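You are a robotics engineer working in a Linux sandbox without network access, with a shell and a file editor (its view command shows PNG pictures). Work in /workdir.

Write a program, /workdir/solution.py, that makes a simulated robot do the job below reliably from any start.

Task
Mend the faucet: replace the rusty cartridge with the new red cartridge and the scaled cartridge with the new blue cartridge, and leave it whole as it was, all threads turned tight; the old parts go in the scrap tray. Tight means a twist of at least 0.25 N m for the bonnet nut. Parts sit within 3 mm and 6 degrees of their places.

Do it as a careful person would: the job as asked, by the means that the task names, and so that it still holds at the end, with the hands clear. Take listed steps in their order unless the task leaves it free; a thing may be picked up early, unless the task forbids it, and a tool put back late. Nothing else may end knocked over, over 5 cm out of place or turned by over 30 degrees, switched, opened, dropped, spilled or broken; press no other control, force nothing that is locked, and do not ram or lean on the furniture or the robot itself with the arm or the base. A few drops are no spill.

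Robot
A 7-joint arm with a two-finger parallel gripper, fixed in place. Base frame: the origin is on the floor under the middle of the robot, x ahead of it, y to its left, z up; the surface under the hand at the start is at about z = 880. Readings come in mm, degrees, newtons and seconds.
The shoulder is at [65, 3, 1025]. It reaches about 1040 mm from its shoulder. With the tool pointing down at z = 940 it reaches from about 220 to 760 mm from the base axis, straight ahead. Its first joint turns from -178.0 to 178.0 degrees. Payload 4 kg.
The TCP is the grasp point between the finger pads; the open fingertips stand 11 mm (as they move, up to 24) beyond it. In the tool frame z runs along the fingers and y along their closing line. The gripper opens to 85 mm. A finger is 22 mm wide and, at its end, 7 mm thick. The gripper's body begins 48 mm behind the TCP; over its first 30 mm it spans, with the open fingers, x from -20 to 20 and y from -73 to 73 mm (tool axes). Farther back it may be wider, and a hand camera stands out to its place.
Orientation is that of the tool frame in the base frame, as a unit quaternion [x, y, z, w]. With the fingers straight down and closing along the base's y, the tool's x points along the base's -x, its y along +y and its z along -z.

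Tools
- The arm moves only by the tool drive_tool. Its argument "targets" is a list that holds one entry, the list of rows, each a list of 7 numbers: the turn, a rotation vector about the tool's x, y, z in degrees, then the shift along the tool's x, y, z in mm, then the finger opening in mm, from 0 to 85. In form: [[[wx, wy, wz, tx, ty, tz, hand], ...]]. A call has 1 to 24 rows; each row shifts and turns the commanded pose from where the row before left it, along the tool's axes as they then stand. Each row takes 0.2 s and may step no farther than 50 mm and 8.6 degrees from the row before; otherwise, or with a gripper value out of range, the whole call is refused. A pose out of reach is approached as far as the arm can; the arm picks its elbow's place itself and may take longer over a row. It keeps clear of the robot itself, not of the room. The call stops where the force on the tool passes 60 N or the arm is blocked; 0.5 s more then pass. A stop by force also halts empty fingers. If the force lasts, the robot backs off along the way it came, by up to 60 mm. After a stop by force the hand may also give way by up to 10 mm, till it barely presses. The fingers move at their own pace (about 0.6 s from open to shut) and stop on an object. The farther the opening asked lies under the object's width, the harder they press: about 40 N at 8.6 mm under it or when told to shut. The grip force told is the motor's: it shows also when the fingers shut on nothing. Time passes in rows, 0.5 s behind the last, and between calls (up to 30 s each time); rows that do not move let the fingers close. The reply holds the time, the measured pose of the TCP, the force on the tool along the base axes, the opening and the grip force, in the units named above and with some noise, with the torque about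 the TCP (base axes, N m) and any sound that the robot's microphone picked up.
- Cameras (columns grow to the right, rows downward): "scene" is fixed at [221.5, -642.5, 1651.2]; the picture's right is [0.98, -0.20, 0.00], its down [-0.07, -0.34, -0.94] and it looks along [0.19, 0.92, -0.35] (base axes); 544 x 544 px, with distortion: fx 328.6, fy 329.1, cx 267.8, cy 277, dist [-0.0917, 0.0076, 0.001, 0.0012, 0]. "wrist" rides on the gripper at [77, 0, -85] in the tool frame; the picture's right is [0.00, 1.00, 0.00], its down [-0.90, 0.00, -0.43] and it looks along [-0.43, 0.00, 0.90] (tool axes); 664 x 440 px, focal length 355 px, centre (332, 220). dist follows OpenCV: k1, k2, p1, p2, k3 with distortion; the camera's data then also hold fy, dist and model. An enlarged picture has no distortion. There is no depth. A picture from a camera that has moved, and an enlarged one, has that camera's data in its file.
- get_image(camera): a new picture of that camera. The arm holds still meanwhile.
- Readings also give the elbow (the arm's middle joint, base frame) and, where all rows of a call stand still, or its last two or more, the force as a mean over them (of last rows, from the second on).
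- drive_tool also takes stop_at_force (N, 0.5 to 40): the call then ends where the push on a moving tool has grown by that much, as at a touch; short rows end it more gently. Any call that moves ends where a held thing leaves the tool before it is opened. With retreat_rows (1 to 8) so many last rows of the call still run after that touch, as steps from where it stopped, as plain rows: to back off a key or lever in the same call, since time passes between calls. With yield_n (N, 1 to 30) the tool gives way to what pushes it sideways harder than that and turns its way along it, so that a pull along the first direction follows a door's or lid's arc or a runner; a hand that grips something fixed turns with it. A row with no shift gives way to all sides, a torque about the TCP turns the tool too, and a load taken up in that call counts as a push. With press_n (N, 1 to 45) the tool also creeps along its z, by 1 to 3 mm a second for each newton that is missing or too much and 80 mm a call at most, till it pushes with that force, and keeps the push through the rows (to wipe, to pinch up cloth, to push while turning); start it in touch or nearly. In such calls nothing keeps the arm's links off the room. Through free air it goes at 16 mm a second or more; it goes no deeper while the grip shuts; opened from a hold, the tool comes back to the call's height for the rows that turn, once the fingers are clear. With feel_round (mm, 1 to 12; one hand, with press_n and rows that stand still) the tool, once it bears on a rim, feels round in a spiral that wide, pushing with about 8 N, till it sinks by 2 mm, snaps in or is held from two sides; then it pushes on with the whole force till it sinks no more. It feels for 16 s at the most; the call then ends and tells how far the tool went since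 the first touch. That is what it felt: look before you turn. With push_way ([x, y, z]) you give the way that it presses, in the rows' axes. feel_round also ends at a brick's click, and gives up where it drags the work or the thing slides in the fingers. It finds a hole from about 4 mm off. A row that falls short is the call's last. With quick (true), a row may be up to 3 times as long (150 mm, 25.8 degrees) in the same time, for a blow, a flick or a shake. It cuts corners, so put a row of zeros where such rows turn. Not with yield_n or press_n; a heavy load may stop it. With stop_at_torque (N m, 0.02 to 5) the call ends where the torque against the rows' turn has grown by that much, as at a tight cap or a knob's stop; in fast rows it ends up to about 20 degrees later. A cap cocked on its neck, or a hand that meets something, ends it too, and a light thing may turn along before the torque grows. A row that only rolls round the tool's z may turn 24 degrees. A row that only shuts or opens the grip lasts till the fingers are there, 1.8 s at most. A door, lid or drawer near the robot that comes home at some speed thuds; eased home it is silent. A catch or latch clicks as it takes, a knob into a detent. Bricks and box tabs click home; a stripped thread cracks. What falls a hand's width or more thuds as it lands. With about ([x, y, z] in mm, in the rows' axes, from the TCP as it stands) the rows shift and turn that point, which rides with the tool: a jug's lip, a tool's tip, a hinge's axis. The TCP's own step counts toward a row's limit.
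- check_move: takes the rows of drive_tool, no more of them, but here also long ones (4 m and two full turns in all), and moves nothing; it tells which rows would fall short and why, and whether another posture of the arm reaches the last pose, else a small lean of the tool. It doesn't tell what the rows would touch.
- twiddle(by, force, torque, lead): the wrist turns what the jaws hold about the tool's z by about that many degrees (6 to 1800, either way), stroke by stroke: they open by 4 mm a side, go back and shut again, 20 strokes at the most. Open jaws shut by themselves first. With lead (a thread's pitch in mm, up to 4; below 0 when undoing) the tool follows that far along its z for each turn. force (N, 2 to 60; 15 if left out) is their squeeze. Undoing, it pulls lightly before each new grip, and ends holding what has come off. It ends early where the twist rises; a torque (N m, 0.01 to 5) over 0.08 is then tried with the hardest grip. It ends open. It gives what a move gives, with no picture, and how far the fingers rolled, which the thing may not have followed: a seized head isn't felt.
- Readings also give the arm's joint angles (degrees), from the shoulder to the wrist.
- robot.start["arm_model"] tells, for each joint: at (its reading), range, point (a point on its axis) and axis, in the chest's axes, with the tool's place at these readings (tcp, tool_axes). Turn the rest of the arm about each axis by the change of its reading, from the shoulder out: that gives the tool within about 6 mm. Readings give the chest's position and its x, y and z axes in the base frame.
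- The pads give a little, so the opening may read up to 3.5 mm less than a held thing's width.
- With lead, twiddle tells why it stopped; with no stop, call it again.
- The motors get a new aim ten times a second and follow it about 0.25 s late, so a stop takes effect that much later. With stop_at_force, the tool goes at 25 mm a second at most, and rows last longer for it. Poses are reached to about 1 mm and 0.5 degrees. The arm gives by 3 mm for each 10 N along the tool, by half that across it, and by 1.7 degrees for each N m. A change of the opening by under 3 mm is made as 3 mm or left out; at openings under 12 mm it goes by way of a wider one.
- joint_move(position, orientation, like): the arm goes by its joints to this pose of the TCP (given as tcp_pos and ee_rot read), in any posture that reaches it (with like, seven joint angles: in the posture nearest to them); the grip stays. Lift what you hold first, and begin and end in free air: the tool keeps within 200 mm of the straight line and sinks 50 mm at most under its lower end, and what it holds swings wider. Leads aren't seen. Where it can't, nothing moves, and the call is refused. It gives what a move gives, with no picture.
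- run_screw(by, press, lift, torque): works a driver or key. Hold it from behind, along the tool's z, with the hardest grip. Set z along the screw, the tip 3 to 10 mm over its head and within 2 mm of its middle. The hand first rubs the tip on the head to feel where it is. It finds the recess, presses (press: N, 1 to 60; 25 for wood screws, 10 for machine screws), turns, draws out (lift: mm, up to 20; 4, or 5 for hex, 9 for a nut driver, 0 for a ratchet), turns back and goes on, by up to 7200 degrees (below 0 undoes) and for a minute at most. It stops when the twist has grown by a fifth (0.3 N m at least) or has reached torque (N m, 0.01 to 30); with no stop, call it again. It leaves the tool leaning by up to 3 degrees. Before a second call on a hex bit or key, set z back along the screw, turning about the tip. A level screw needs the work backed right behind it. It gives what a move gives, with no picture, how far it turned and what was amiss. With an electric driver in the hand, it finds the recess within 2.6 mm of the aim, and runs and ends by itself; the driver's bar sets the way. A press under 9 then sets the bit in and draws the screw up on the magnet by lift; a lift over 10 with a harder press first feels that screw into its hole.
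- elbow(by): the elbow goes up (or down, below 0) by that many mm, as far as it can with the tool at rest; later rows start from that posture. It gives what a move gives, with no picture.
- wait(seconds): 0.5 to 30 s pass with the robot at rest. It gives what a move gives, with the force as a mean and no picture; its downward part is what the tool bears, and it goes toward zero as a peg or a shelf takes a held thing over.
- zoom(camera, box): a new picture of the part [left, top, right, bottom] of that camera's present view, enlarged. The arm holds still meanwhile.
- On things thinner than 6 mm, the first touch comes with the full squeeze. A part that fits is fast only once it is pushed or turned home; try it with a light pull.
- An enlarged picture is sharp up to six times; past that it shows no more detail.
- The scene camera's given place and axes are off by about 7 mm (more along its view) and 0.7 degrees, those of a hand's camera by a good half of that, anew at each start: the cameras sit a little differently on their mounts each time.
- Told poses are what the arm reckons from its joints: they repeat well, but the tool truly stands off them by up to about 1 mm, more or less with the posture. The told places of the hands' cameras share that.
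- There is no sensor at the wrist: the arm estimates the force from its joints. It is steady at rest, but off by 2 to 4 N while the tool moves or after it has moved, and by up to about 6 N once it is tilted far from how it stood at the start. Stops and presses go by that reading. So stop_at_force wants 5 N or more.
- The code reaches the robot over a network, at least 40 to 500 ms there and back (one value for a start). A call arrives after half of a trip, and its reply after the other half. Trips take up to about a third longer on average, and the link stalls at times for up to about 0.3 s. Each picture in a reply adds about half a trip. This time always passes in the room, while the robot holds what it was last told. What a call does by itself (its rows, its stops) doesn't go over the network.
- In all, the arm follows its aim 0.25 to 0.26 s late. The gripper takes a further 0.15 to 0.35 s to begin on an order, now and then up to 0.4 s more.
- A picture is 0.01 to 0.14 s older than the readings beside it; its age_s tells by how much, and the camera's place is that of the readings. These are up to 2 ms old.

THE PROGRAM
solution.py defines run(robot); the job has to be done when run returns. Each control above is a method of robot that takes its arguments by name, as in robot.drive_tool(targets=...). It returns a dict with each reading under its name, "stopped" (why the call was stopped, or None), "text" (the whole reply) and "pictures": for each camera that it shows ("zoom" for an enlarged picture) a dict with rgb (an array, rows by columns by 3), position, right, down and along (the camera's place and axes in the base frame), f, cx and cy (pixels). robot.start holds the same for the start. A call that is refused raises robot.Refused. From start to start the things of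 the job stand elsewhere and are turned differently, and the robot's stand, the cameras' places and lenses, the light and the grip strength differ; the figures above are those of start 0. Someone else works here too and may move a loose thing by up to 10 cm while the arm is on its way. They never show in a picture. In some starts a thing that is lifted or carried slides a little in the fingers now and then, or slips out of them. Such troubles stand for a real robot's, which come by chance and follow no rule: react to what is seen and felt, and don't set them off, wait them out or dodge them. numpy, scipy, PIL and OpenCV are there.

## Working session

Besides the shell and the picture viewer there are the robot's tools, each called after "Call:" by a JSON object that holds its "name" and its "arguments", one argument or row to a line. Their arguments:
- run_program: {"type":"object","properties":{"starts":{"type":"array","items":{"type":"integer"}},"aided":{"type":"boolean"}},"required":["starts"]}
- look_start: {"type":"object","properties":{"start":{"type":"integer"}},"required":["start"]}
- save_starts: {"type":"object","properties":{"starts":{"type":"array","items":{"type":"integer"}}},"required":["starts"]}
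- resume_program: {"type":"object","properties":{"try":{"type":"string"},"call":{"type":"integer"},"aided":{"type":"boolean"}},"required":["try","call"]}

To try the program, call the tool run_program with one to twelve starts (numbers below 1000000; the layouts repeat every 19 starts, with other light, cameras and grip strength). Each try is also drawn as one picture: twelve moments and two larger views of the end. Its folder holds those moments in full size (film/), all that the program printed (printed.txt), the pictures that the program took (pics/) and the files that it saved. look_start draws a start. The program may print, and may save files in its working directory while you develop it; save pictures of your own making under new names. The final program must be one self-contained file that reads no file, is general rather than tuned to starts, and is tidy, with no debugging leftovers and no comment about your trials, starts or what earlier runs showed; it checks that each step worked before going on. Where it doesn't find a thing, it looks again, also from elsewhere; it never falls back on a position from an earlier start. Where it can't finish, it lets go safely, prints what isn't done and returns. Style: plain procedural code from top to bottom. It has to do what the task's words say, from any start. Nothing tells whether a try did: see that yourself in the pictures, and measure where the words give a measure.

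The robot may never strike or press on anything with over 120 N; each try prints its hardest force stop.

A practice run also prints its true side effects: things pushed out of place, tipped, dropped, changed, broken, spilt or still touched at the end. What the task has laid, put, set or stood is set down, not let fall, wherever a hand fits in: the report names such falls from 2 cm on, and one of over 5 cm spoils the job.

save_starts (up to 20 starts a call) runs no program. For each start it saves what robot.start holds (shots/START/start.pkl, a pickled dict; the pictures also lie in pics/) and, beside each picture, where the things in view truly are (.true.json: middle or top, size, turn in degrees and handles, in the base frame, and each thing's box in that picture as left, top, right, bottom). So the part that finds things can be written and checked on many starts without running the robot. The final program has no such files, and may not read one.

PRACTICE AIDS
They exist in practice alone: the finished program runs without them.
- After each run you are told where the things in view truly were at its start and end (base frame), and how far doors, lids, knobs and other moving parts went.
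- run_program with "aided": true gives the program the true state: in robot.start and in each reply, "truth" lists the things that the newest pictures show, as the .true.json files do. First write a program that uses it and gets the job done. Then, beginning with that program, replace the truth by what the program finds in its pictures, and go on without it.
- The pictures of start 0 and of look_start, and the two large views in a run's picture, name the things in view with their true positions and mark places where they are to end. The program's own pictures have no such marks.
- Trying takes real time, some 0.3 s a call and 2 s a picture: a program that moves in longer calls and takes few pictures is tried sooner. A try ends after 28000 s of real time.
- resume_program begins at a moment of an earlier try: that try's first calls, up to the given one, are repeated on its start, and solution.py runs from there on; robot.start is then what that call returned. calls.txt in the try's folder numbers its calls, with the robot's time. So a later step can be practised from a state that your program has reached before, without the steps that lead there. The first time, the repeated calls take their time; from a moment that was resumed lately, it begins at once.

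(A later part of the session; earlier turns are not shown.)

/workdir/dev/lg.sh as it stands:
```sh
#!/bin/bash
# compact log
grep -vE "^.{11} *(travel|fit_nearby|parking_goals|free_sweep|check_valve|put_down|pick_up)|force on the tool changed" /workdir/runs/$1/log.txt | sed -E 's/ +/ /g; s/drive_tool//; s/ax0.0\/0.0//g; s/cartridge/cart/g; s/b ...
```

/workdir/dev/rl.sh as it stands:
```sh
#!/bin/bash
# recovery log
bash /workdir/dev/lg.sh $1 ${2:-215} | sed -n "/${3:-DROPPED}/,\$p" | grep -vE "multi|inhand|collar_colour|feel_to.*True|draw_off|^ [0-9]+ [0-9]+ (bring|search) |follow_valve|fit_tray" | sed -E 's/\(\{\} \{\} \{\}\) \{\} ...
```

```bash
cd /workdir && bash dev/rl.sh 038_start26 200 'changed_spots' | head -24; echo; bash dev/rl.sh 039_start24 200 'changed_spots' | grep -v "changed_spots\|put_down\|fit_anyhow" | head -64
```

```text
 649 1181 changed_spots blue cart -> [8] 1.22[405. 190. 898.] 0.83[380. 245. 956.] 0.41[600. 245. 898.] 0.40[600. 185. 898.] 0.37[610. 125. 898.] 0.28[325. 325. 898.] 0.18[380. 105. 898.] 0.16[260. 19
 658 1200 fit_anyhow  -> (0.59 [388.19 170.78 891.19] ax40.1/80.1) mid [408.21 198.24 897.13] z [0.58 0.8 0.17] x [ 0.14 0.11 -0.98] cpu6.7
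 658 1200 identify blue cart [404.53 190.26 897.9 ] -> True astray T[409.0, 198.0, 896.0] yaw123.0 tilt80 z[871.0, 922.0] cpu7.0
 658 1200 bench_goals blue cart False
 662 1216 bench_goals -> [2328] 
 662 1216 best_grasp blue cart 5000 -> None None 
 662 1216 bench_goals blue cart True
 663 1216 bench_goals -> [288] 
 663 1216 best_grasp blue cart aside [288] inf -> {} p [405.29 194.22 907.03] z [ 0. 0. -1.] yaw -111 w 30.0/38 lay True 
 683 1254 feel_to [449.47 54.78 900.37] ax-105.0/9.8 -> False at [450. 54.8 906. ] F [ 1.1 1.1 -0.5] 
 694 1273 fit_anyhow  -> (0.58 [431.99 25.16 890.96] ax50.2/80.1) mid [448.12 55.07 896.91] z [0.47 0.87 0.17] x [ 0.11 0.13 -0.98] cpu6.5
 694 1273 identify blue cart [450.97 57.66 894.89] -> True astray T[449.0, 55.0, 896.0] yaw124.0 tilt80 z[872.0, 921.0] cpu6.7
 694 1273 bench_goals blue cart False
 696 1282 bench_goals -> [2856] 
 696 1282 best_grasp blue cart 7000 -> {} p [460.75 78.48 906.73] z [-0.28 -0.52 -0.81] yaw 62 w 9.6/27 lay False 
 711 1310 has_slid blue cart -> True hold [-43.06 -0. 52.39] pitch 45.3 | p [466.56 49.98 956.91] ax62.0/44.2 T[470.0, 56.0, 928.0] yaw80.0 tilt0 z[894.0, 963.0] 
 720 1326 sight blue cart 14 -> ([469.04 55.77 879.9 ] ax60.0/0.0) T[469.0, 56.0, 915.0] yaw80.0 tilt0 z[880.0, 949.0] 
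 723 1332 sight cold valve 10 -> ([327.7 274.39 943.9 ] ax-180.0/0.0) - 
 729 1343 find_ports blue cart -> None spin 170.0 T[469.0, 56.0, 915.0] yaw80.0 tilt0 z[880.0, 949.0] 
 729 1343 best_grasp blue cart cold ((0 [327.83 275.23 943.9 ] 90.01) (0 [327.83 275.23 943.9 ] -89.99)) inf -> {} p [469.04 55.77 941.4 ] z [ 0. 0. -1.] yaw 50 w 9.6/27 lay False 
 731 1346 sight blue cart 6 -> ([468.55 55.99 879.9 ] ax170.0/0.0) T[469.0, 56.0, 915.0] yaw80.0 tilt0 z[880.0, 949.0] 
 741 1366 has_slid blue cart -> False hold [-0.43 0. 61.4 ] pitch 0.2 | p [ 327.07 275.73 1045.38] ax150.3/0.4 T[327.0, 276.0, 1019.0] yaw-180.0 tilt0 z[984.0, 1053.0] 
 743 1372 feel_to [ 327.6 275.25 1000.3 ] ax150.1/0.2 -> False at [ 327.9 274.8 1005.2] F [-0.7 0.1 0.3] 
 744 1375 >  {'press_n': 15} stop: [] [ 328. 274.8 1005.2] F [-2.1 -2.1 12.5] Tz 0.29 w 9.6 

 791 1176 identify cold handle [570.1 70.2 897.85] -> True astray T[589.0, 64.0, 894.0] yaw-7.0 tilt180 z[880.0, 908.0] cpu6.8
 791 1176 bench_goals cold handle False
 794 1190 bench_goals -> [5917] 
 794 1190 best_grasp cold handle 5000 -> None None 
 794 1190 bench_goals cold handle True
 795 1190 bench_goals -> [1440] 
 795 1190 best_grasp cold handle aside [1440] inf -> {} p [568.02 66.49 904.22] z [ 0.03 -0.02 -1. ] yaw -8 w 28.3/45 lay True 
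 811 1215 feel_to [522.56 85. 898.62] ax-0.3/0.1 -> False at [522.6 85.2 904.7] F [-2.4 -0.5 1. ] 
 824 1235 identify cold handle [522.04 85.28 894.1 ] -> True astray T[543.0, 85.0, 894.0] yaw1.0 tilt180 z[880.0, 908.0] cpu7.2
 824 1235 bench_goals cold handle False
 828 1250 bench_goals -> [5458] 
 828 1250 best_grasp cold handle 7000 -> None None 
 828 1250 bench_goals cold handle True
 830 1252 bench_goals -> [1392] 
 830 1252 best_grasp cold handle aside [1392] inf -> {} p [543.9 80.39 901.32] z [ 0.02 0.74 -0.67] yaw 92 w 72.6/85 lay True 
 848 1281 feel_to [487.02 78.93 893.75] ax-15.3/41.8 -> False at [487.4 78.3 899.1] F [-1.5 2.1 4.6] 
 862 1300 identify cold handle [488.66 101.85 894.3 ] -> True astray T[479.0, 76.0, 891.0] yaw-108.0 tilt90 z[871.0, 911.0] cpu7.4
 862 1300 bench_goals cold handle False
 866 1316 bench_goals -> [6054] 
 866 1316 best_grasp cold handle 9000 -> None None 
 866 1316 bench_goals cold handle True
 867 1316 bench_goals -> [1536] 
 867 1316 best_grasp cold handle aside [1536] inf -> {} p [485.83 96.18 908.66] z [ 0. 0. -1.] yaw 74 w 28.2/45 lay True 
 895 1359 identify cold handle [490.51 80.38 899.43] -> True astray T[505.0, 64.0, 891.0] yaw-46.0 tilt90 z[871.0, 911.0] cpu6.7
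 895 1359 bench_goals cold handle False
 898 1369 bench_goals -> [5854] 
 898 1369 best_grasp cold handle 11000 -> {} p [501.84 60.29 898.91] z [ 0.53 0.52 -0.67] yaw 45 w 72.4/85 lay False 
 908 1387 has_slid cold handle -> False hold [ 9.63 -21.9 18.04] pitch -40.5 | p [502.96 57.09 913.87] ax24.2/40.5 T[496.0, 54.0, 908.0] yaw-75.0 tilt1 z[894.0, 923.0] 
 910 1391 feel_to [503.23 57. 894.83] ax24.0/40.5 -> False at [503.5 57.2 900.1] F [-1.7 0.6 1.9] 
 915 1396 sight cold handle 14 -> ([491.02 75.17 879.85] ax-75.2/0.0) T[496.0, 54.0, 894.0] yaw-76.0 tilt0 z[880.0, 908.0] 
 918 1400 sight cold nut 10 -> ([377.95 224.78 956.85] ax180.0/0.0) T[378.0, 225.0, 970.0] yaw-164.0 tilt0 z[957.0, 983.0] 
 918 1400 best_grasp cold handle cold ((0 [378.47 225.06 994.85] 180.08)) inf -> {} p [491.02 75.17 906.54] z [-0.1 0.39 -0.91] yaw -75 w 28.3/45 lay False 
 921 1405 sight cold handle 6 -> ([490.93 75.49 879.85] ax-75.2/0.0) T[496.0, 54.0, 894.0] yaw-76.0 tilt0 z[880.0, 908.0] 
 931 1420 >  {} stop: stopped in row 7: the held thing left the tool; the commanded pose is [] [ 472.5 100.1 1075.4] F [ 1.6 -0.2 -0.2] Tz 0.25 w 0.0 
 931 1420 !! travel Trouble('the cold handle slipped out of the fingers')
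 931 1420 PRINT Trying again: the cold handle slipped out of the fingers.
 953 1453 identify cold handle [460.1 135.2 897.85] -> True astray T[480.0, 130.0, 891.0] yaw-10.0 tilt90 z[871.0, 911.0] cpu7.3
 953 1453 bench_goals cold handle False
 955 1465 bench_goals -> [5010] 
 955 1465 best_grasp cold handle 5000 -> None None 
 955 1465 bench_goals cold handle True
 956 1465 bench_goals -> [1224] 
 956 1465 best_grasp cold handle aside [1224] inf -> {} p [481.51 134.9 896.75] z [ 0. 0. -1.] yaw -101 w 72.4/85 lay True 
 971 1494 feel_to [475.91 105.24 890.32] ax60.2/1.2 -> False at [475.7 105.6 896.3] F [0.5 0. 0.7] 
 983 1512 identify cold handle [497.78 99.45 894.13] -> True astray T[479.0, 110.0, 891.0] yaw151.0 tilt90 z[871.0, 911.0] cpu7.7
 983 1512 bench_goals cold handle False
 985 1524 bench_goals -> [6007] 
 985 1524 best_grasp cold handle 7000 -> {} p [475.91 105.51 894.96] z [ 0.38 0.64 -0.67] yaw 59 w 71.6/85 lay False 
1005 1558 has_slid cold handle -> True hold [10.77 21.66 19.72] pitch -44.7 | p [490.99 74.92 915.64] ax166.8/41.4 T[498.0, 73.0, 908.0] yaw-94.0 tilt2 z[893.0, 923.0] 
1010 1566 feel_to [488.7 85.81 896.37] ax165.0/44.7 -> False at [489. 85.7 901.9] F [ 4.5 0.1 -0.2] 
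1017 1575 sight cold handle 14 -> ([499.44 105.46 879.85] ax-97.3/0.0) T[497.0, 84.0, 894.0] yaw-97.0 tilt0 z[880.0, 908.0] 
1020 1579 sight cold nut 10 -> ([378.2 225.05 956.85] ax180.0/0.0) T[378.0, 225.0, 970.0] yaw-164.0 tilt0 z[957.0, 983.0] 
1020 1579 best_grasp cold handle cold ((0 [378.47 225.06 994.85] 180.08)) inf -> {} p [499.44 105.46 906.54] z [-0.15 -0.38 -0.91] yaw -112 w 28.3/45 lay False 
1024 1587 sight cold handle 6 -> ([499.46 105.27 879.85] ax-95.9/0.0) T[497.0, 84.0, 894.0] yaw-97.0 tilt0 z[880.0, 908.0] 
1034 1603 >  {} stop: stopped in row 9: the held thing left the tool; the commanded pose is ['heard: thud'] [ 472.7 131. 1106.3] F [0.1 0.2 0.8] Tz -0.03 w 0.0 
1034 1603 !! travel Trouble('the cold handle slipped out of the fingers')
1034 1603 PRINT Trying again: the cold handle slipped out of the fingers.
1034 1603 search cold handle
1062 1645 identify cold handle [615.1 85.2 897.85] -> True astray T[625.0, 103.0, 894.0] yaw57.0 tilt180 z[880.0, 908.0] cpu7.0
1062 1645 bench_goals cold handle False
1065 1659 bench_goals -> [5652] 
1065 1659 best_grasp cold handle 5000 -> None None 
1065 1659 bench_goals cold handle True
1066 1659 bench_goals -> [1464] 
```

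```bash
cd /workdir && awk '$1>=750 && $1<=766' runs/037_start24/log.txt | cut -c1-200; echo; awk '$1>=918 && $1<=931' runs/039_start24/log.txt | cut -c1-200; echo;  awk '$1>=1020 && $1<=1034' runs/039_start24/log.txt | cut -c1-200; echo; awk '$1>=1120 && $1<=1133' runs/039_start24/log.txt | cut -c1-220; echo; grep -h "best_grasp cold handle cold" runs/03[247]*/log.txt | sed -E 's/.*-> \{\}//' | cut -c1-100
```

```text
 750  1116    fit_nearby {} {} [380.78 105.39 879.85] ax163.9/0.0 14 -> (0.69 [380.88 105.37 879.85] ax164.1/0.0)  
 750  1116    sight cold handle 14 -> ([380.88 105.37 879.85] ax164.1/0.0) T[360.0, 111.0, 894.0] yaw164.0 tilt0 z[880.0, 908.0] 
 750  1116    check_valve cold
 753  1122      travel [ 404.05  224.97 1025.73] ax180.0/0.0 -> None err 1.1 j [ 24.  16. -12.  92.   3.  72. 144.] drift -3 
 754  1122      fit_nearby {} {} [378.47 225.06 956.85] ax180.0/0.0 10 -> (0.66 [378.38 225.24 956.85] ax180.0/0.0)  
 754  1122      sight cold bonnet nut 10 -> ([378.38 225.24 956.85] ax180.0/0.0) T[378.0, 225.0, 970.0] yaw-164.0 tilt0 z[957.0, 983.0] 
 754  1122      follow_valve cold -> 0.00  
 754  1122    best_grasp cold handle cold (([378.47 225.06 994.85] 180.08)) -> {} p [380.88 105.37 905.85] z [-0.  0. -1.] yaw 164 w 28.3/45 lay False 
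 754  1122    pick_up cold handle {}
 757  1128      travel [380.88 105.37 949.35] ax164.1/0.0 -> None err 0.9 j [ 12.  11.  -7. 114.   1.  55. 145.] drift -2 
 758  1128      fit_nearby {} {} [380.88 105.37 879.85] ax164.1/0.0 6 -> (0.70 [380.92 105.28 879.85] ax164.0/0.0)  
 758  1128      sight cold handle 6 -> ([380.92 105.28 879.85] ax164.0/0.0) T[360.0, 111.0, 894.0] yaw164.0 tilt0 z[880.0, 908.0] 
 761  1132      feel_to [380.92 105.28 905.85] ax164.1/0.0 -> True at [381.1 105.1 905.5] F [0.9 0.4 3. ] 
 764  1136    pick_up -> {}  
 764  1136    put_down cold handle cold (([378.47 225.06 994.85] 180.08))
 765  1138      > drive_tool {} stop: stopped in row 6: the held thing left the tool; the commanded pose is  [] [ 380.9  104.3 1076.1] F [ 1.1  0.5 -0.1] Tz -0.24 w 0.0 
 765  1138      !! travel Trouble('the cold handle slipped out of the fingers')
 765  1138    !! put_down Trouble('the cold handle slipped out of the fingers')
 765  1138    PRINT Trying again: the cold handle slipped out of the fingers.
 765  1138    search cold handle

 918  1400      fit_nearby {} {} [378.47 225.06 956.85] ax180.0/0.0 10 -> (0.67 [377.95 224.78 956.85] ax180.0/0.0)  
 918  1400      sight cold bonnet nut 10 -> ([377.95 224.78 956.85] ax180.0/0.0) T[378.0, 225.0, 970.0] yaw-164.0 tilt0 z[957.0, 983.0] 
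 918  1400      follow_valve cold -> 0.00  
 918  1400    best_grasp cold handle cold ((0 [378.47 225.06 994.85] 180.08)) inf -> {} p [491.02  75.17 906.54] z [-0.1   0.39 -0.91] yaw -75 w 28.3/45 lay False 
 918  1400    pick_up cold handle {}
 920  1405      travel [491.02  75.17 949.35] ax-75.2/24.0 -> None err 0.2 j [ 20.  32.  40.  94. -41.  80. -42.] drift 16 
 921  1405      fit_nearby {} {} [491.02  75.17 879.85] ax-75.2/0.0 6 -> (0.64 [490.93  75.49 879.85] ax-75.2/0.0)  
 921  1405      sight cold handle 6 -> ([490.93  75.49 879.85] ax-75.2/0.0) T[496.0, 54.0, 894.0] yaw-76.0 tilt0 z[880.0, 908.0] 
 922  1408      feel_to [490.93  75.49 906.54] ax-75.2/24.0 -> True at [491.9  75.4 907.2] F [-0.8  1.6  3.2] 
 928  1415    pick_up -> {}  
 928  1415    put_down cold handle cold ((0 [378.47 225.06 994.85] 180.08))
 931  1420      > drive_tool {} stop: stopped in row 7: the held thing left the tool; the commanded pose is  [] [ 472.5  100.1 1075.4] F [ 1.6 -0.2 -0.2] Tz 0.25 w 0.0 
 931  1420      !! travel Trouble('the cold handle slipped out of the fingers')
 931  1420    !! put_down Trouble('the cold handle slipped out of the fingers')
 931  1420    PRINT Trying again: the cold handle slipped out of the fingers.
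 931  1420    search cold handle

1020  1579      fit_nearby {} {} [378.47 225.06 956.85] ax180.0/0.0 10 -> (0.75 [378.2  225.05 956.85] ax180.0/0.0)  
1020  1579      sight cold bonnet nut 10 -> ([378.2  225.05 956.85] ax180.0/0.0) T[378.0, 225.0, 970.0] yaw-164.0 tilt0 z[957.0, 983.0] 
1020  1579      follow_valve cold -> 0.00  
1020  1579    best_grasp cold handle cold ((0 [378.47 225.06 994.85] 180.08)) inf -> {} p [499.44 105.46 906.54] z [-0.15 -0.38 -0.91] yaw -112 w 28.3/45 lay False 
1020  1579    pick_up cold handle {}
1023  1587      travel [499.44 105.46 949.35] ax-112.3/24.0 -> None err 1.1 j [  46.   40.   40.   79.   -5.   82. -122.] drift 19 
1024  1587      fit_nearby {} {} [499.44 105.46 879.85] ax-97.3/0.0 6 -> (0.65 [499.46 105.27 879.85] ax-95.9/0.0)  
1024  1587      sight cold handle 6 -> ([499.46 105.27 879.85] ax-95.9/0.0) T[497.0, 84.0, 894.0] yaw-97.0 tilt0 z[880.0, 908.0] 
1028  1593      feel_to [499.46 105.27 906.54] ax-112.3/24.0 -> True at [499.4 105.6 907. ] F [-1.  -0.8 -0.1] 
1031  1597    pick_up -> {}  
1031  1597    put_down cold handle cold ((0 [378.47 225.06 994.85] 180.08))
1034  1603      > drive_tool {} stop: stopped in row 9: the held thing left the tool; the commanded pose is  ['heard: thud'] [ 472.7  131.  1106.3] F [0.1 0.2 0.8] Tz -0.03 w 0.0 
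1034  1603      !! travel Trouble('the cold handle slipped out of the fingers')
1034  1603    !! put_down Trouble('the cold handle slipped out of the fingers')
1034  1603    PRINT Trying again: the cold handle slipped out of the fingers.
1034  1603    search cold handle

1120  1750      > drive_tool {'stop_at_force': 7} stop: stopped in row 5: the force on the tool changed by as much as was aske [] [492.7  72.3 900.6] F [ 2.1 -0.6  1.5] Tz 0.11 w 72.4 
1121  1752      > drive_tool {'stop_at_force': 7} stop: stopped in row 2: the force on the tool changed by as much as was aske [] [492.6  72.  900.8] F [ 2.7 -1.9  1.8] Tz 0.09 w 72.4 
1121  1752      feel_to [492.23  72.13 894.31] ax165.4/42.1 -> False at [492.6  72.  900.8] F [ 2.7 -1.9  1.8] 
1128  1763    travel [ 504.89   97.18 1012.76] ax75.0/0.0 -> None err 0.7 j [ 58.  47.  92.  87. 133. -94. -73.] drift -136 
1131  1771    > drive_tool {} stop:  [] [ 471.3   54.7 1012. ] F [0.6 0.9 0.6] Tz 0.14 w 85.1 clock: 1770.6 | tcp_pos: [471.3, 54.7, 1012.0] | ee_rot: [0.893, -0.45, 0.001, 0.0] | force: [0.6, 0.9, 0.6] | wrist_torque: [
1132  1771    > drive_tool {} stop:  [] [ 470.4   53.  1012. ] F [2.7 0.4 1. ] Tz 0.1 w 85.1 clock: 1771.4 | tcp_pos: [470.4, 53.0, 1012.0] | ee_rot: [0.891, -0.454, 0.001, 0.0] | force: [2.7, 0.4, 1.0] | wrist_torque: [
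1132  1771    !! travel Trouble('the hand was held up on its way')
1132  1771    !! identify Trouble('the hand was held up on its way')
1132  1771    PRINT Trying again: the hand was held up on its way.
1132  1771    search cold handle
1133  1772      > drive_tool {} stop:  [] [ 469.    51.5 1022.5] F [-0.3 -1.8 -0.2] Tz 0.05 w 85.1 clock: 1772.2 | tcp_pos: [469.0, 51.5, 1022.5] | ee_rot: [0.893, -0.449, 0.004, -0.004] | force: [-0.3, -1.8, -0.2] | wri

 p [409.73 155.55 906.25] z [ 0. -0. -1.] yaw 164 w 28.3/45 lay False 
 p [408.43  54.57 906.  ] z [ 0. -0. -1.] yaw 151 w 28.3/45 lay False 
 p [ 343.05 -194.03  906.4 ] z [-0. -0. -1.] yaw 119 w 28.3/45 lay False 
 p [330.91 155.43 905.9 ] z [ 0.  0. -1.] yaw 164 w 28.3/45 lay False 
 p [336.96 203.06 907.25] z [-0.  0. -1.] yaw 30 w 28.3/45 lay False 
 p [ 254.77 -331.52  906.25] z [ 0.  0. -1.] yaw 74 w 28.3/45 lay False 
 p [ 341.46 -124.03  906.25] z [-0. -0. -1.] yaw 119 w 28.3/45 lay False 
 p [380.46 204.7  906.15] z [ 0.  0. -1.] yaw 165 w 28.3/45 lay False 
 p [  55.71 -269.77  906.5 ] z [-0.  0. -1.] yaw -106 w 28.3/45 lay False 
 p [ 342.85 -124.1   905.65] z [ 0.  0. -1.] yaw 119 w 28.3/45 lay False 
 p [380.27 -94.59 906.15] z [-0. -0. -1.] yaw -15 w 28.3/45 lay False 
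 p [ 307.88 -228.51  906.2 ] z [ 0.  0. -1.] yaw -76 w 28.3/45 lay False 
 p [380.88 105.37 905.85] z [-0.  0. -1.] yaw 164 w 28.3/45 lay False 
 p [ 308.6  -159.16  906.3 ] z [-0. -0. -1.] yaw 119 w 28.3/45 lay False 
 p [ 280.92 -130.48  906.3 ] z [-0.  0. -1.] yaw -1 w 28.3/45 lay False 
 p [279.78  34.89 905.7 ] z [-0.  0. -1.] yaw -17 w 28.3/45 lay False 
 p [ 308.12 -158.62  905.9 ] z [ 0. -0. -1.] yaw 119 w 28.3/45 lay False 
 p [330.2   55.56 905.65] z [-0.  0. -1.] yaw 164 w 28.3/45 lay False 
```

```bash
cd /workdir && ls && wc -l src/*.py && cat build.sh && cat src/a_head.py src/b_motion.py src/c_clear.py
```

```text
build.sh
dev
old
pics
runs
shots
solution.py
src
start0
v
  163 src/a_head.py
  104 src/b_motion.py
  180 src/c_clear.py
  137 src/d_camera.py
  163 src/e_fit.py
  170 src/f_faucet.py
  402 src/g_find.py
  295 src/h_carry.py
   54 src/i_screw.py
   94 src/z_run.py
 1762 total
#!/bin/bash
cd /workdir; cat src/[a-z]_*.py "$@" > solution.py; python3 -m pyflakes solution.py 2>/dev/null; python3 -c "import solution"; wc -l solution.py
"""Mend the faucet: swap both cartridges, tighten the nuts, put the handles back.

Lengths are in mm and angles in degrees, in the robot's base frame. A hand's yaw is the
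direction of the tool's x axis, which is the side that carries the camera. A part has a foot
(the middle of its underside) and axes: z runs up through it, x along its lever or its ports.
"""
from itertools import product

import cv2
import numpy as np
from scipy.optimize import least_squares, minimize
from scipy.spatial.transform import Rotation

UP = np.array([0.0, 0.0, 1.0])

# The arm.
SHOULDER = np.array([60.0, 0.0, 1025.0])
UPPER_ARM, FOREARM = 421.0, 314.0
ARM_REACH = 722.0           # shoulder to wrist centre, short of the stretched arm
ARM_FOLDED = 265.0          # the same, short of the folded arm
STRONG_REACH = 460.0        # out to here from the shoulder, the wrist can pull hard upward
NEAREST = 175.0             # from the first joint's axis to the TCP
HAND_LENGTH = 310.0         # wrist centre to TCP
WRIST_BEND = (15.0, 113.0)  # between forearm and fingers, with a reserve
ROLL_RANGE = 155.0          # of the last joint, with a reserve
TIP = 24.0                  # shut fingertips beyond the TCP

# The faucet. Heights count from the bench.
VALVE_SPACING = 203.2
CAP_HEIGHT = 143.5
CAP_RADIUS = 9.5
STAND = ((140, 57, 8), (140, 40, 46), (126, 29, 62))        # its plates: half length, half width, height
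NUT_WIDTH = 42.8
NUT_GRIP = 24.5             # the TCP over the nut's foot
NUT_OPENING = 58.0
THREAD_PITCH = 1.5
THREAD_LENGTH = 4.5
TIGHT_TORQUE = 0.5
TRAY_HALF = (55.0, 75.0)
TRAY_FLOOR = 4.0
TRAY_HEIGHT = 30.0

# Kinds of part: a stack of drums (from, to, radius) with further circles (height, radius) on it,
# the foot's height on the valve, where it can be gripped (the TCP's height, the width there), and
# the ways it may come to rest (a turn about its own z, then a tilt).
SEAT = {'drums': [(0, 25.3, 16.5)], 'circles': [(26, 12.65), (24.3, 11.4)], 'top': 26, 'seated': 64}
CARTRIDGE = {'drums': [(1, 25.6, 11), (25.6, 34.2, 15), (35, 68, 4.75)], 'circles': [(69.2, 3.5), (7.5, 11.25)],
             'top': 69, 'seated': 64, 'grips': [(61.5, 9.6), (30, 30)],
             'rests': [(0, tilt) for tilt in (0, 20, 40, 60, 81, 100, 120, 140)]}
NUT = {'drums': [(0.8, 25.3, 21.35)], 'circles': [(25.5, 5.5), (0.3, 16.5)],
       'top': 26, 'seated': 77, 'grips': [(NUT_GRIP, NUT_WIDTH)],
       'rests': [(0, tilt) for tilt in (0, 20, 40, 70, 90, 110, 140, 160, 180)]}
HANDLE = {'drums': [(0.6, 24, 14.45)], 'circles': [(27.4, 12), (28.1, CAP_RADIUS), (0.1, 5)],
          'lever': np.array([(15, 6.2, 23), (58.5, 4.6, 23), (58.5, -4.6, 23), (15, -6.2, 23)]),
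          'top': 28.5, 'seated': 115, 'grips': [(26, 28.3)],
          'rests': [(0, 0), (0, 20), (90, 20), (180, 20), (-90, 20), (80, 90), (-80, 90), (105, 90), (-105, 90),
                    (0, 155), (0, 178)]}

S = {}                      # latest readings and all that has been found so far


class Trouble(Exception):
    """A step that went wrong."""


# ---------------------------------------------------------------- geometry

def by_first(entry):
    return entry[0]


def wrap(angle, period=360.0):
    return (angle + period / 2) % period - period / 2


def heading(angle):
    angle = np.radians(angle)
    return np.stack([np.cos(angle), np.sin(angle), 0 * angle], -1)


def bearing(vector):
    return np.degrees(np.arctan2(vector[1], vector[0]))


def azimuth(point):
    return bearing(point - SHOULDER)


def at_height(point, z):
    return np.array([point[0], point[1], z], float)


def apart(a, b):
    """Distance as seen from above."""
    return float(np.hypot(a[0] - b[0], a[1] - b[1]))


def unit(vector):
    return vector / max(np.linalg.norm(vector), 1e-9)


def turn(rotvec):
    return Rotation.from_rotvec(rotvec, degrees=True).as_matrix()


def angle_between(axes, other):
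    return np.degrees(Rotation.from_matrix(axes.T @ other).magnitude())


def swing(a, b):
    """Rotation vector of the shortest turn from direction a to direction b."""
    axis = np.cross(a, b)
    return unit(axis) * np.degrees(np.arctan2(np.linalg.norm(axis), a @ b))


def hand_axes(yaw, lean=(0.0, 0.0, 0.0)):
    """Tool axes for fingers down at this yaw, then leant by a rotation vector."""
    return turn(lean) @ np.column_stack([heading(yaw), heading(yaw - 90), -UP])


def yaw_and_lean(axes):
    lean = swing(-UP, axes[:, 2])
    return bearing(turn(-lean) @ axes[:, 0]), lean


def fingertip(width):
    """How far the fingertips stand beyond the TCP at this opening."""
    return TIP - 13 * (max(width, 0) / 85) ** 2.4


def ceiling(point, axes):
    """Highest TCP over this point that the arm reaches with these tool axes."""
    wrist = point - HAND_LENGTH * axes[:, 2]
    room = ARM_REACH ** 2 - apart(wrist, SHOULDER) ** 2
    return SHOULDER[2] + np.sign(room) * np.sqrt(abs(room)) + HAND_LENGTH * axes[2, 2]


def forearm(point, axes):
    """The forearm's direction, in the tool's axes, when the elbow is on top."""
    wrist = point - HAND_LENGTH * axes[:, 2] - SHOULDER
    span = np.linalg.norm(wrist)
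    bend = np.arccos(np.clip((FOREARM ** 2 + span ** 2 - UPPER_ARM ** 2) / (2 * FOREARM * span), -1, 1))
    slope = np.arcsin(wrist[2] / span) - bend
    return (np.cos(slope) * unit(at_height(wrist, 0)) + np.sin(slope) * UP) @ axes


def last_joint(point, axes):
    return bearing(forearm(point, axes))


def strain(point, axes):
    """How far a pose lies beyond the arm's easy range, in degrees or the like; below zero within it."""
    wrist, arm = point - HAND_LENGTH * axes[:, 2], forearm(point, axes)
    bend = np.degrees(np.arccos(np.clip(arm[2], -1, 1)))
    near = max(NEAREST - min(apart(point, SHOULDER), apart(wrist, SHOULDER)), ARM_FOLDED - np.linalg.norm(wrist - SHOULDER))
    return max(point[2] - ceiling(point, axes), near / 3, abs(bearing(arm)) - ROLL_RANGE,
               WRIST_BEND[0] - bend, 1.5 * (bend - WRIST_BEND[1]))


def reachable(point, axes):
    return strain(point, axes) <= 0


# ---------------------------------------------------------------- motion

def note(reply):
    S['p'] = np.array(reply['tcp_pos'], float)
    S['R'] = Rotation.from_quat(reply['ee_rot']).as_matrix()
    S['force'] = np.array(reply['force'], float)
    S['width'] = reply['grip_width']
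    S['joints'] = np.array(reply['joint angles'], float)
    S['elbow'] = np.array(reply['elbow'], float)
    return reply


def drive(rows, **options):
    """Send rows of turn and shift with the present grip, until they end or are stopped."""
    rows = [[float(x) for x in row] + [float(S['grip'])] for row in rows]
    for first in range(0, len(rows), 24):
        reply = note(S['robot'].drive_tool(targets=[rows[first:first + 24]], **options))
        if S['held'] and (S['width'] < 4 or 'left the tool' in (reply['stopped'] or '')):
            part, S['held'] = S['held'], None
            part.update(place='lost', foot=S['p'])
            raise Trouble(f"the {part['name']} slipped out of the fingers")
        if reply['stopped']:
            break
    return reply


def rest(rows=2):
    return drive([[0] * 6] * rows)


def poses_between(p0, R0, p1, R1, step=40.0):
    """Poses along a straight line; the hand rolls the way that keeps the last joint in range."""
    (yaw0, lean0), (yaw1, lean1) = yaw_and_lean(R0), yaw_and_lean(R1)
    roll = last_joint(p1, R1) - last_joint(p0, R0) + wrap(azimuth(p1) - azimuth(p0))
    roll += wrap(yaw1 - yaw0 - roll)
    if abs(wrap(roll)) < 10:
        roll = wrap(roll)
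    count = int(max(1, np.ceil(np.linalg.norm(p1 - p0) / step),
                    np.ceil((abs(roll) + np.linalg.norm(lean1 - lean0)) / 8.2)))
    return [(p0 + (p1 - p0) * k, hand_axes(yaw0 + roll * k, lean0 + (lean1 - lean0) * k))
            for k in np.arange(1, count + 1) / count]


def follow(poses, **options):
    """Drive through these poses, with further ones put in where a step is too long."""
    rows, p, R = [], S['p'], S['R']
    for goal in poses:
        for q, Q in poses_between(p, R, *goal, step=45.0):
            rows.append([*Rotation.from_matrix(R.T @ Q).as_rotvec(degrees=True), *(R.T @ (q - p))])
            p, R = q, Q
    return drive(rows, **options)


def move(p, R=None, step=30.0, **options):
    R = S['R'] if R is None else R
    return follow(poses_between(S['p'], S['R'], np.array(p, float), R, step), **options)


def settle(p, R):
    """Take out what error is left from a pose."""
    for _ in range(3):
        if np.linalg.norm(S['p'] - p) < 0.6 and angle_between(S['R'], R) < 0.4:
            break
        move(p, R)


def feel_to(p, R=None, force=7):
    """Move slowly till something is in the way twice at the same place. Tells whether the point was reached."""
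    for attempt in range(6):
        before = S['p']
        if not move(p, R, step=4, stop_at_force=force)['stopped']:
            return True
        if attempt and np.linalg.norm(S['p'] - before) < 0.8:
            break
    return False


def roll(angle, rate, lead=0.0, **options):
    """Roll the hand, anticlockwise as seen from above, rising by `lead` a turn. Tells how far, and if it stopped."""
    count = int(np.ceil(abs(angle) / rate))
    before = yaw_and_lean(S['R'])[0]
    reply = drive([[0, 0, -angle / count, 0, 0, -lead * angle / count / 360]] * count, **options)
    return abs(angle / 2 + wrap(yaw_and_lean(S['R'])[0] - before - angle / 2)), bool(reply['stopped'])


def set_grip(opening):
    """Open or shut, wait till the fingers stand, and tell their opening."""
    S['grip'] = opening
    rest(1)
    for _ in range(5):
        before = S['width']
        rest(2)
        if abs(S['width'] - before) < 0.6:
            break
    return S['width']


def swing_to(p, R):
    """Go there by the joints, into the plain posture with the elbow on top."""
    like = [azimuth(p), 10, 0, 75, 0, 95, last_joint(p, R)]
    note(S['robot'].joint_move(position=[float(x) for x in p], like=[float(x) for x in like],
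                               orientation=[float(x) for x in Rotation.from_matrix(R).as_quat()]))


# ---------------------------------------------------------------- keeping clear

def faucet_line():
    return bearing(S['valves']['hot']['seat']['foot'] - S['valves']['cold']['seat']['foot'])


def on_faucet(along, front, height=0.0):
    """A point counted from the middle between the valves: towards the hot one, to the front and up."""
    middle = sum(valve['seat']['foot'] for valve in S['valves'].values()) / 2
    line = faucet_line()
    return at_height(middle, S['bench'] + height) + along * heading(line) + front * heading(line + 90)


def block(a, b, radius, top, bottom=0.0, half_width=0.0):
    """An obstacle: seen from above, all that lies within the radius of a strip from a to b."""
    along = heading(bearing(b - a))
    return [*(a + b)[:2] / 2, *along[:2], apart(a, b) / 2, half_width, radius, bottom, top]


def rods(shape):
    """The shape as round rods: both ends, in its own axes, and the radius."""
    found = [(low * UP, high * UP, radius) for low, high, radius in shape['drums'][:-1]]
    low, _, radius = shape['drums'][-1]
    found.append((low * UP, shape['top'] * UP, radius))
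    if 'lever' in shape:
        found.append((np.array([15, 0, 21]), np.array([58, 0, 22]), 5.0))
    return found


def obstacles(without=()):
    """The faucet, the tray and the parts as blocks, and a wall where the working space ends."""
    bench = S['bench']
    blocks = [block(on_faucet(2 - half, 0), on_faucet(half - 2, 0), 2, bench + top, 0, wide - 2) for half, wide, top in STAND]
    blocks.append(block(on_faucet(655, -500), on_faucet(655, 500), 300, bench + 330))
    blocks.append(block(on_faucet(0, 0), on_faucet(0, 0), 18, bench + 95))
    arch = [on_faucet(0, 42 - 42 * np.cos(angle), 161 + 42 * np.sin(angle)) for angle in np.linspace(0, np.pi, 7)]
    spout = [on_faucet(0, 0, 95)] + arch + [on_faucet(0, 84, 148)]
    blocks += [block(a, b, 9, max(a[2], b[2]) + 8, min(a[2], b[2]) - 8) for a, b in zip(spout, spout[1:])]
    if S['tray']:
        corners = [in_tray(x * TRAY_HALF[0], y * TRAY_HALF[1]) for x, y in ((1, 1), (1, -1), (-1, -1), (-1, 1))]
        blocks += [block(corners[k - 1], corners[k], 3, bench + TRAY_HEIGHT) for k in range(4)]
    for part in S['parts']:
        if part['place'] not in ('hand', 'lost') and not any(part is other for other in without):
            for start, end, radius in rods(part['shape']):
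                a, b = part['foot'] + part['axes'] @ start, part['foot'] + part['axes'] @ end
                bulge = radius * np.hypot(*unit(b - a)[:2])
                blocks.append(block(a, b, max(radius, 9), max(a[2], b[2]) + bulge, min(a[2], b[2]) - bulge))
    return np.array(blocks, np.float32)


def distances(blocks, points):
    """How far each of these points is from the nearest block."""
    x, y, z = np.moveaxis(np.asarray(points, np.float32)[..., None], -2, 0)
    middle_x, middle_y, cos, sin, half_length, half_width, radius, bottom, top = blocks.T
    x, y = x - middle_x, y - middle_y
    along, across = np.abs(x * cos + y * sin) - half_length, np.abs(y * cos - x * sin) - half_width
    beside = np.hypot(np.maximum(along, 0), np.maximum(across, 0)) - radius
    over = np.maximum(bottom - z, z - top)
    return np.where((beside > 0) & (over > 0), np.hypot(beside, over), np.maximum(beside, over)).min(-1)


def box_points(*ranges, pitch=15):
    """Points on the surface of a box, given by its ranges in x, y and z."""
    steps = [np.linspace(low, high, int(np.ceil(abs(high - low) / pitch)) + 1) for low, high in ranges]
    points = np.stack(np.meshgrid(*steps), -1).reshape(-1, 3)
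    return points[(points[..., None] == np.array(ranges)).any((1, 2))]


def hand_points(width):
    """Fingers, body, camera and wrist as points in the tool's axes."""
    tip, inner, outer = fingertip(width), width / 2, 62 + 0.14 * width
    finger = np.vstack([box_points((-11, 11), (inner, inner + 13), (tip, tip), pitch=5),
                        box_points((-11, 11), (inner, inner + 13), (tip - 38, tip - 9)),
                        box_points((-19, 19), (inner + 2, inner + 36), (tip - 60, tip - 38))])
    wrist = 40 * heading(np.arange(0, 360, 24.0)) - np.arange(100, 220, 16)[:, None, None] * UP
    return np.vstack([finger, finger * [1, -1, 1], wrist.reshape(-1, 3),
                      box_points((-20, 20), (-outer, outer), (-100, tip - 60)),
                      box_points((-55, -40), (-15, 15), (-125, -85)),
                      box_points((45, 99), (-15, 15), (-128, -85)),
                      box_points((38, 82), (-52, 52), (-163, -148))])


def part_points(shape, foot, axes):
    """Points round a part that stands at this pose."""
    points = []
    for start, end, radius in rods(shape):
        ring = radius * heading(np.arange(0, 360, 30.0)) @ turn(swing(UP, unit(end - start))).T
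        points += [middle + ring for middle in np.linspace(start, end, 4)]
    return foot + np.vstack(points) @ axes.T


def room(blocks, points, poses, least=-np.inf):
    """The least distance from the blocks of points that ride with the hand; it gives up once that is under `least`."""
    spare = np.inf
    for p, R in poses:
        spare = min(spare, float(distances(blocks, p + points @ R.T).min()))
        if spare < least:
            break
    return spare


def clutter_height(points):
    """How high other people's things stand on the bench at these points."""
    corner, heights = S['clutter']
    return sample(heights, (points - corner)[..., :2] / 4)


def cluttered(points, p, R):
    """How many of the points that ride with the hand are as low as the things under them."""
    points = p + points @ R.T
    return np.sum(points[:, 2] < S['bench'] + clutter_height(points) - 1)


def route(stops, floor, slanting, step):
    """Poses to rise by, to cross by through these stops no lower than `floor`, and to come down by."""
    line = stops[:1] + [pose for start, end in zip(stops, stops[1:]) for pose in poses_between(*start, *end, step)]
    across = []
    for p, R in line:
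        ramps = [end[2] + 0.6 * apart(p, end) for end, _ in (stops[0], stops[-1]) if slanting]
        across.append((at_height(p, min(max(p[2], min([floor] + ramps)), ceiling(p, R))), R))
    return poses_between(*stops[0], *across[0], step), across[1:], poses_between(*across[-1], *stops[-1], step)


def ways_to(p, R, floor):
    """Ways to a pose by some point between, turning all along or just there, each with a cost."""
    start, goal = (S['p'], S['R']), (p, R)
    line = [start] + poses_between(*start, *goal, 14)
    middle, halfway = line[len(line) // 2]
    ways = []
    for shift in level_grid(np.zeros(3), 180, 60).reshape(-1, 3):
        via = middle + shift
        for extra, turns in ((0, [(via, halfway)]), (150, [(via, S['R']), (via, R)])):
            cost, stops = extra + np.linalg.norm(shift), [start, *turns, goal]
            ways += [(cost + 1.5 * rise + 250 * slanting, (stops, floor + rise, slanting))
                     for rise in range(0, 211, 30) for slanting in (False, True)]
    return sorted(ways, key=by_first)


def cross_to(p, R):
    """Go to a pose by the lowest way that is clear, with whatever the hand holds; by feel if it is tight."""
    points = hand_points(S['width'] if S['held'] else max(S['width'], S['grip']))
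    if S['held']:
        points = np.vstack([points, part_points(S['held']['shape'], *S['held']['grasp']['hold'])])
    blocks = obstacles()
    wanted = min(15, room(blocks, points, [(S['p'], S['R']), (p, R)]) - 1)
    floor = S['bench'] + 80 - min((points @ R[2]).min(), (points @ S['R'][2]).min())
    if apart(p, S['p']) < 5 and angle_between(R, S['R']) < 15:
        floor = S['bench']
    lowest, allowed = min(p[2], S['p'][2], floor) - 1, max(strain(S['p'], S['R']), strain(p, R), 0) + 5
    merit, best = -np.inf, None
    for cost, way in ways_to(p, R, floor):
        if wanted - cost / 100 <= merit:
            break
        poses = sum(route(*way, 14), [])
        if all(q[2] > lowest and strain(q, Q) < allowed for q, Q in poses):
            least = max(merit + cost / 100, min(wanted, 0) - 3)
            spare = min(room(blocks, points, poses[::4] + poses, least), wanted)
            if spare >= least and not (way[2] and any(cluttered(points, *pose) for pose in poses)):
                merit, best = spare - cost / 100, way
                care = {'stop_at_force': 12} if spare < 2 else {}
    if not best:
        raise Trouble('there is no clear way for the hand')
    for leg in route(*best, 30):
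        if np.linalg.norm(leg[-1][0] - S['p']) > 1 or angle_between(leg[-1][1], S['R']) > 0.5:
            follow(leg, **care)
            if np.linalg.norm(leg[-1][0] - S['p']) > 6:
                raise Trouble('the hand was held up on its way')


def travel(p, R):
    """Go to a pose with the elbow on top, where the joints stay far from their limits."""
    outward = azimuth(S['p'] - HAND_LENGTH * S['R'][:, 2])
    if abs((S['elbow'] - SHOULDER) @ heading(outward + 90)) > 60:
        note(S['robot'].elbow(by=200))
    if abs(S['joints'][0]) > 140 and abs(S['joints'][0] - outward) > 90:
        cross_to(at_height(SHOULDER + 330 * heading(outward), S['bench'] + 380), hand_axes(outward))
        swing_to(S['p'], S['R'])
    cross_to(p, R)
```

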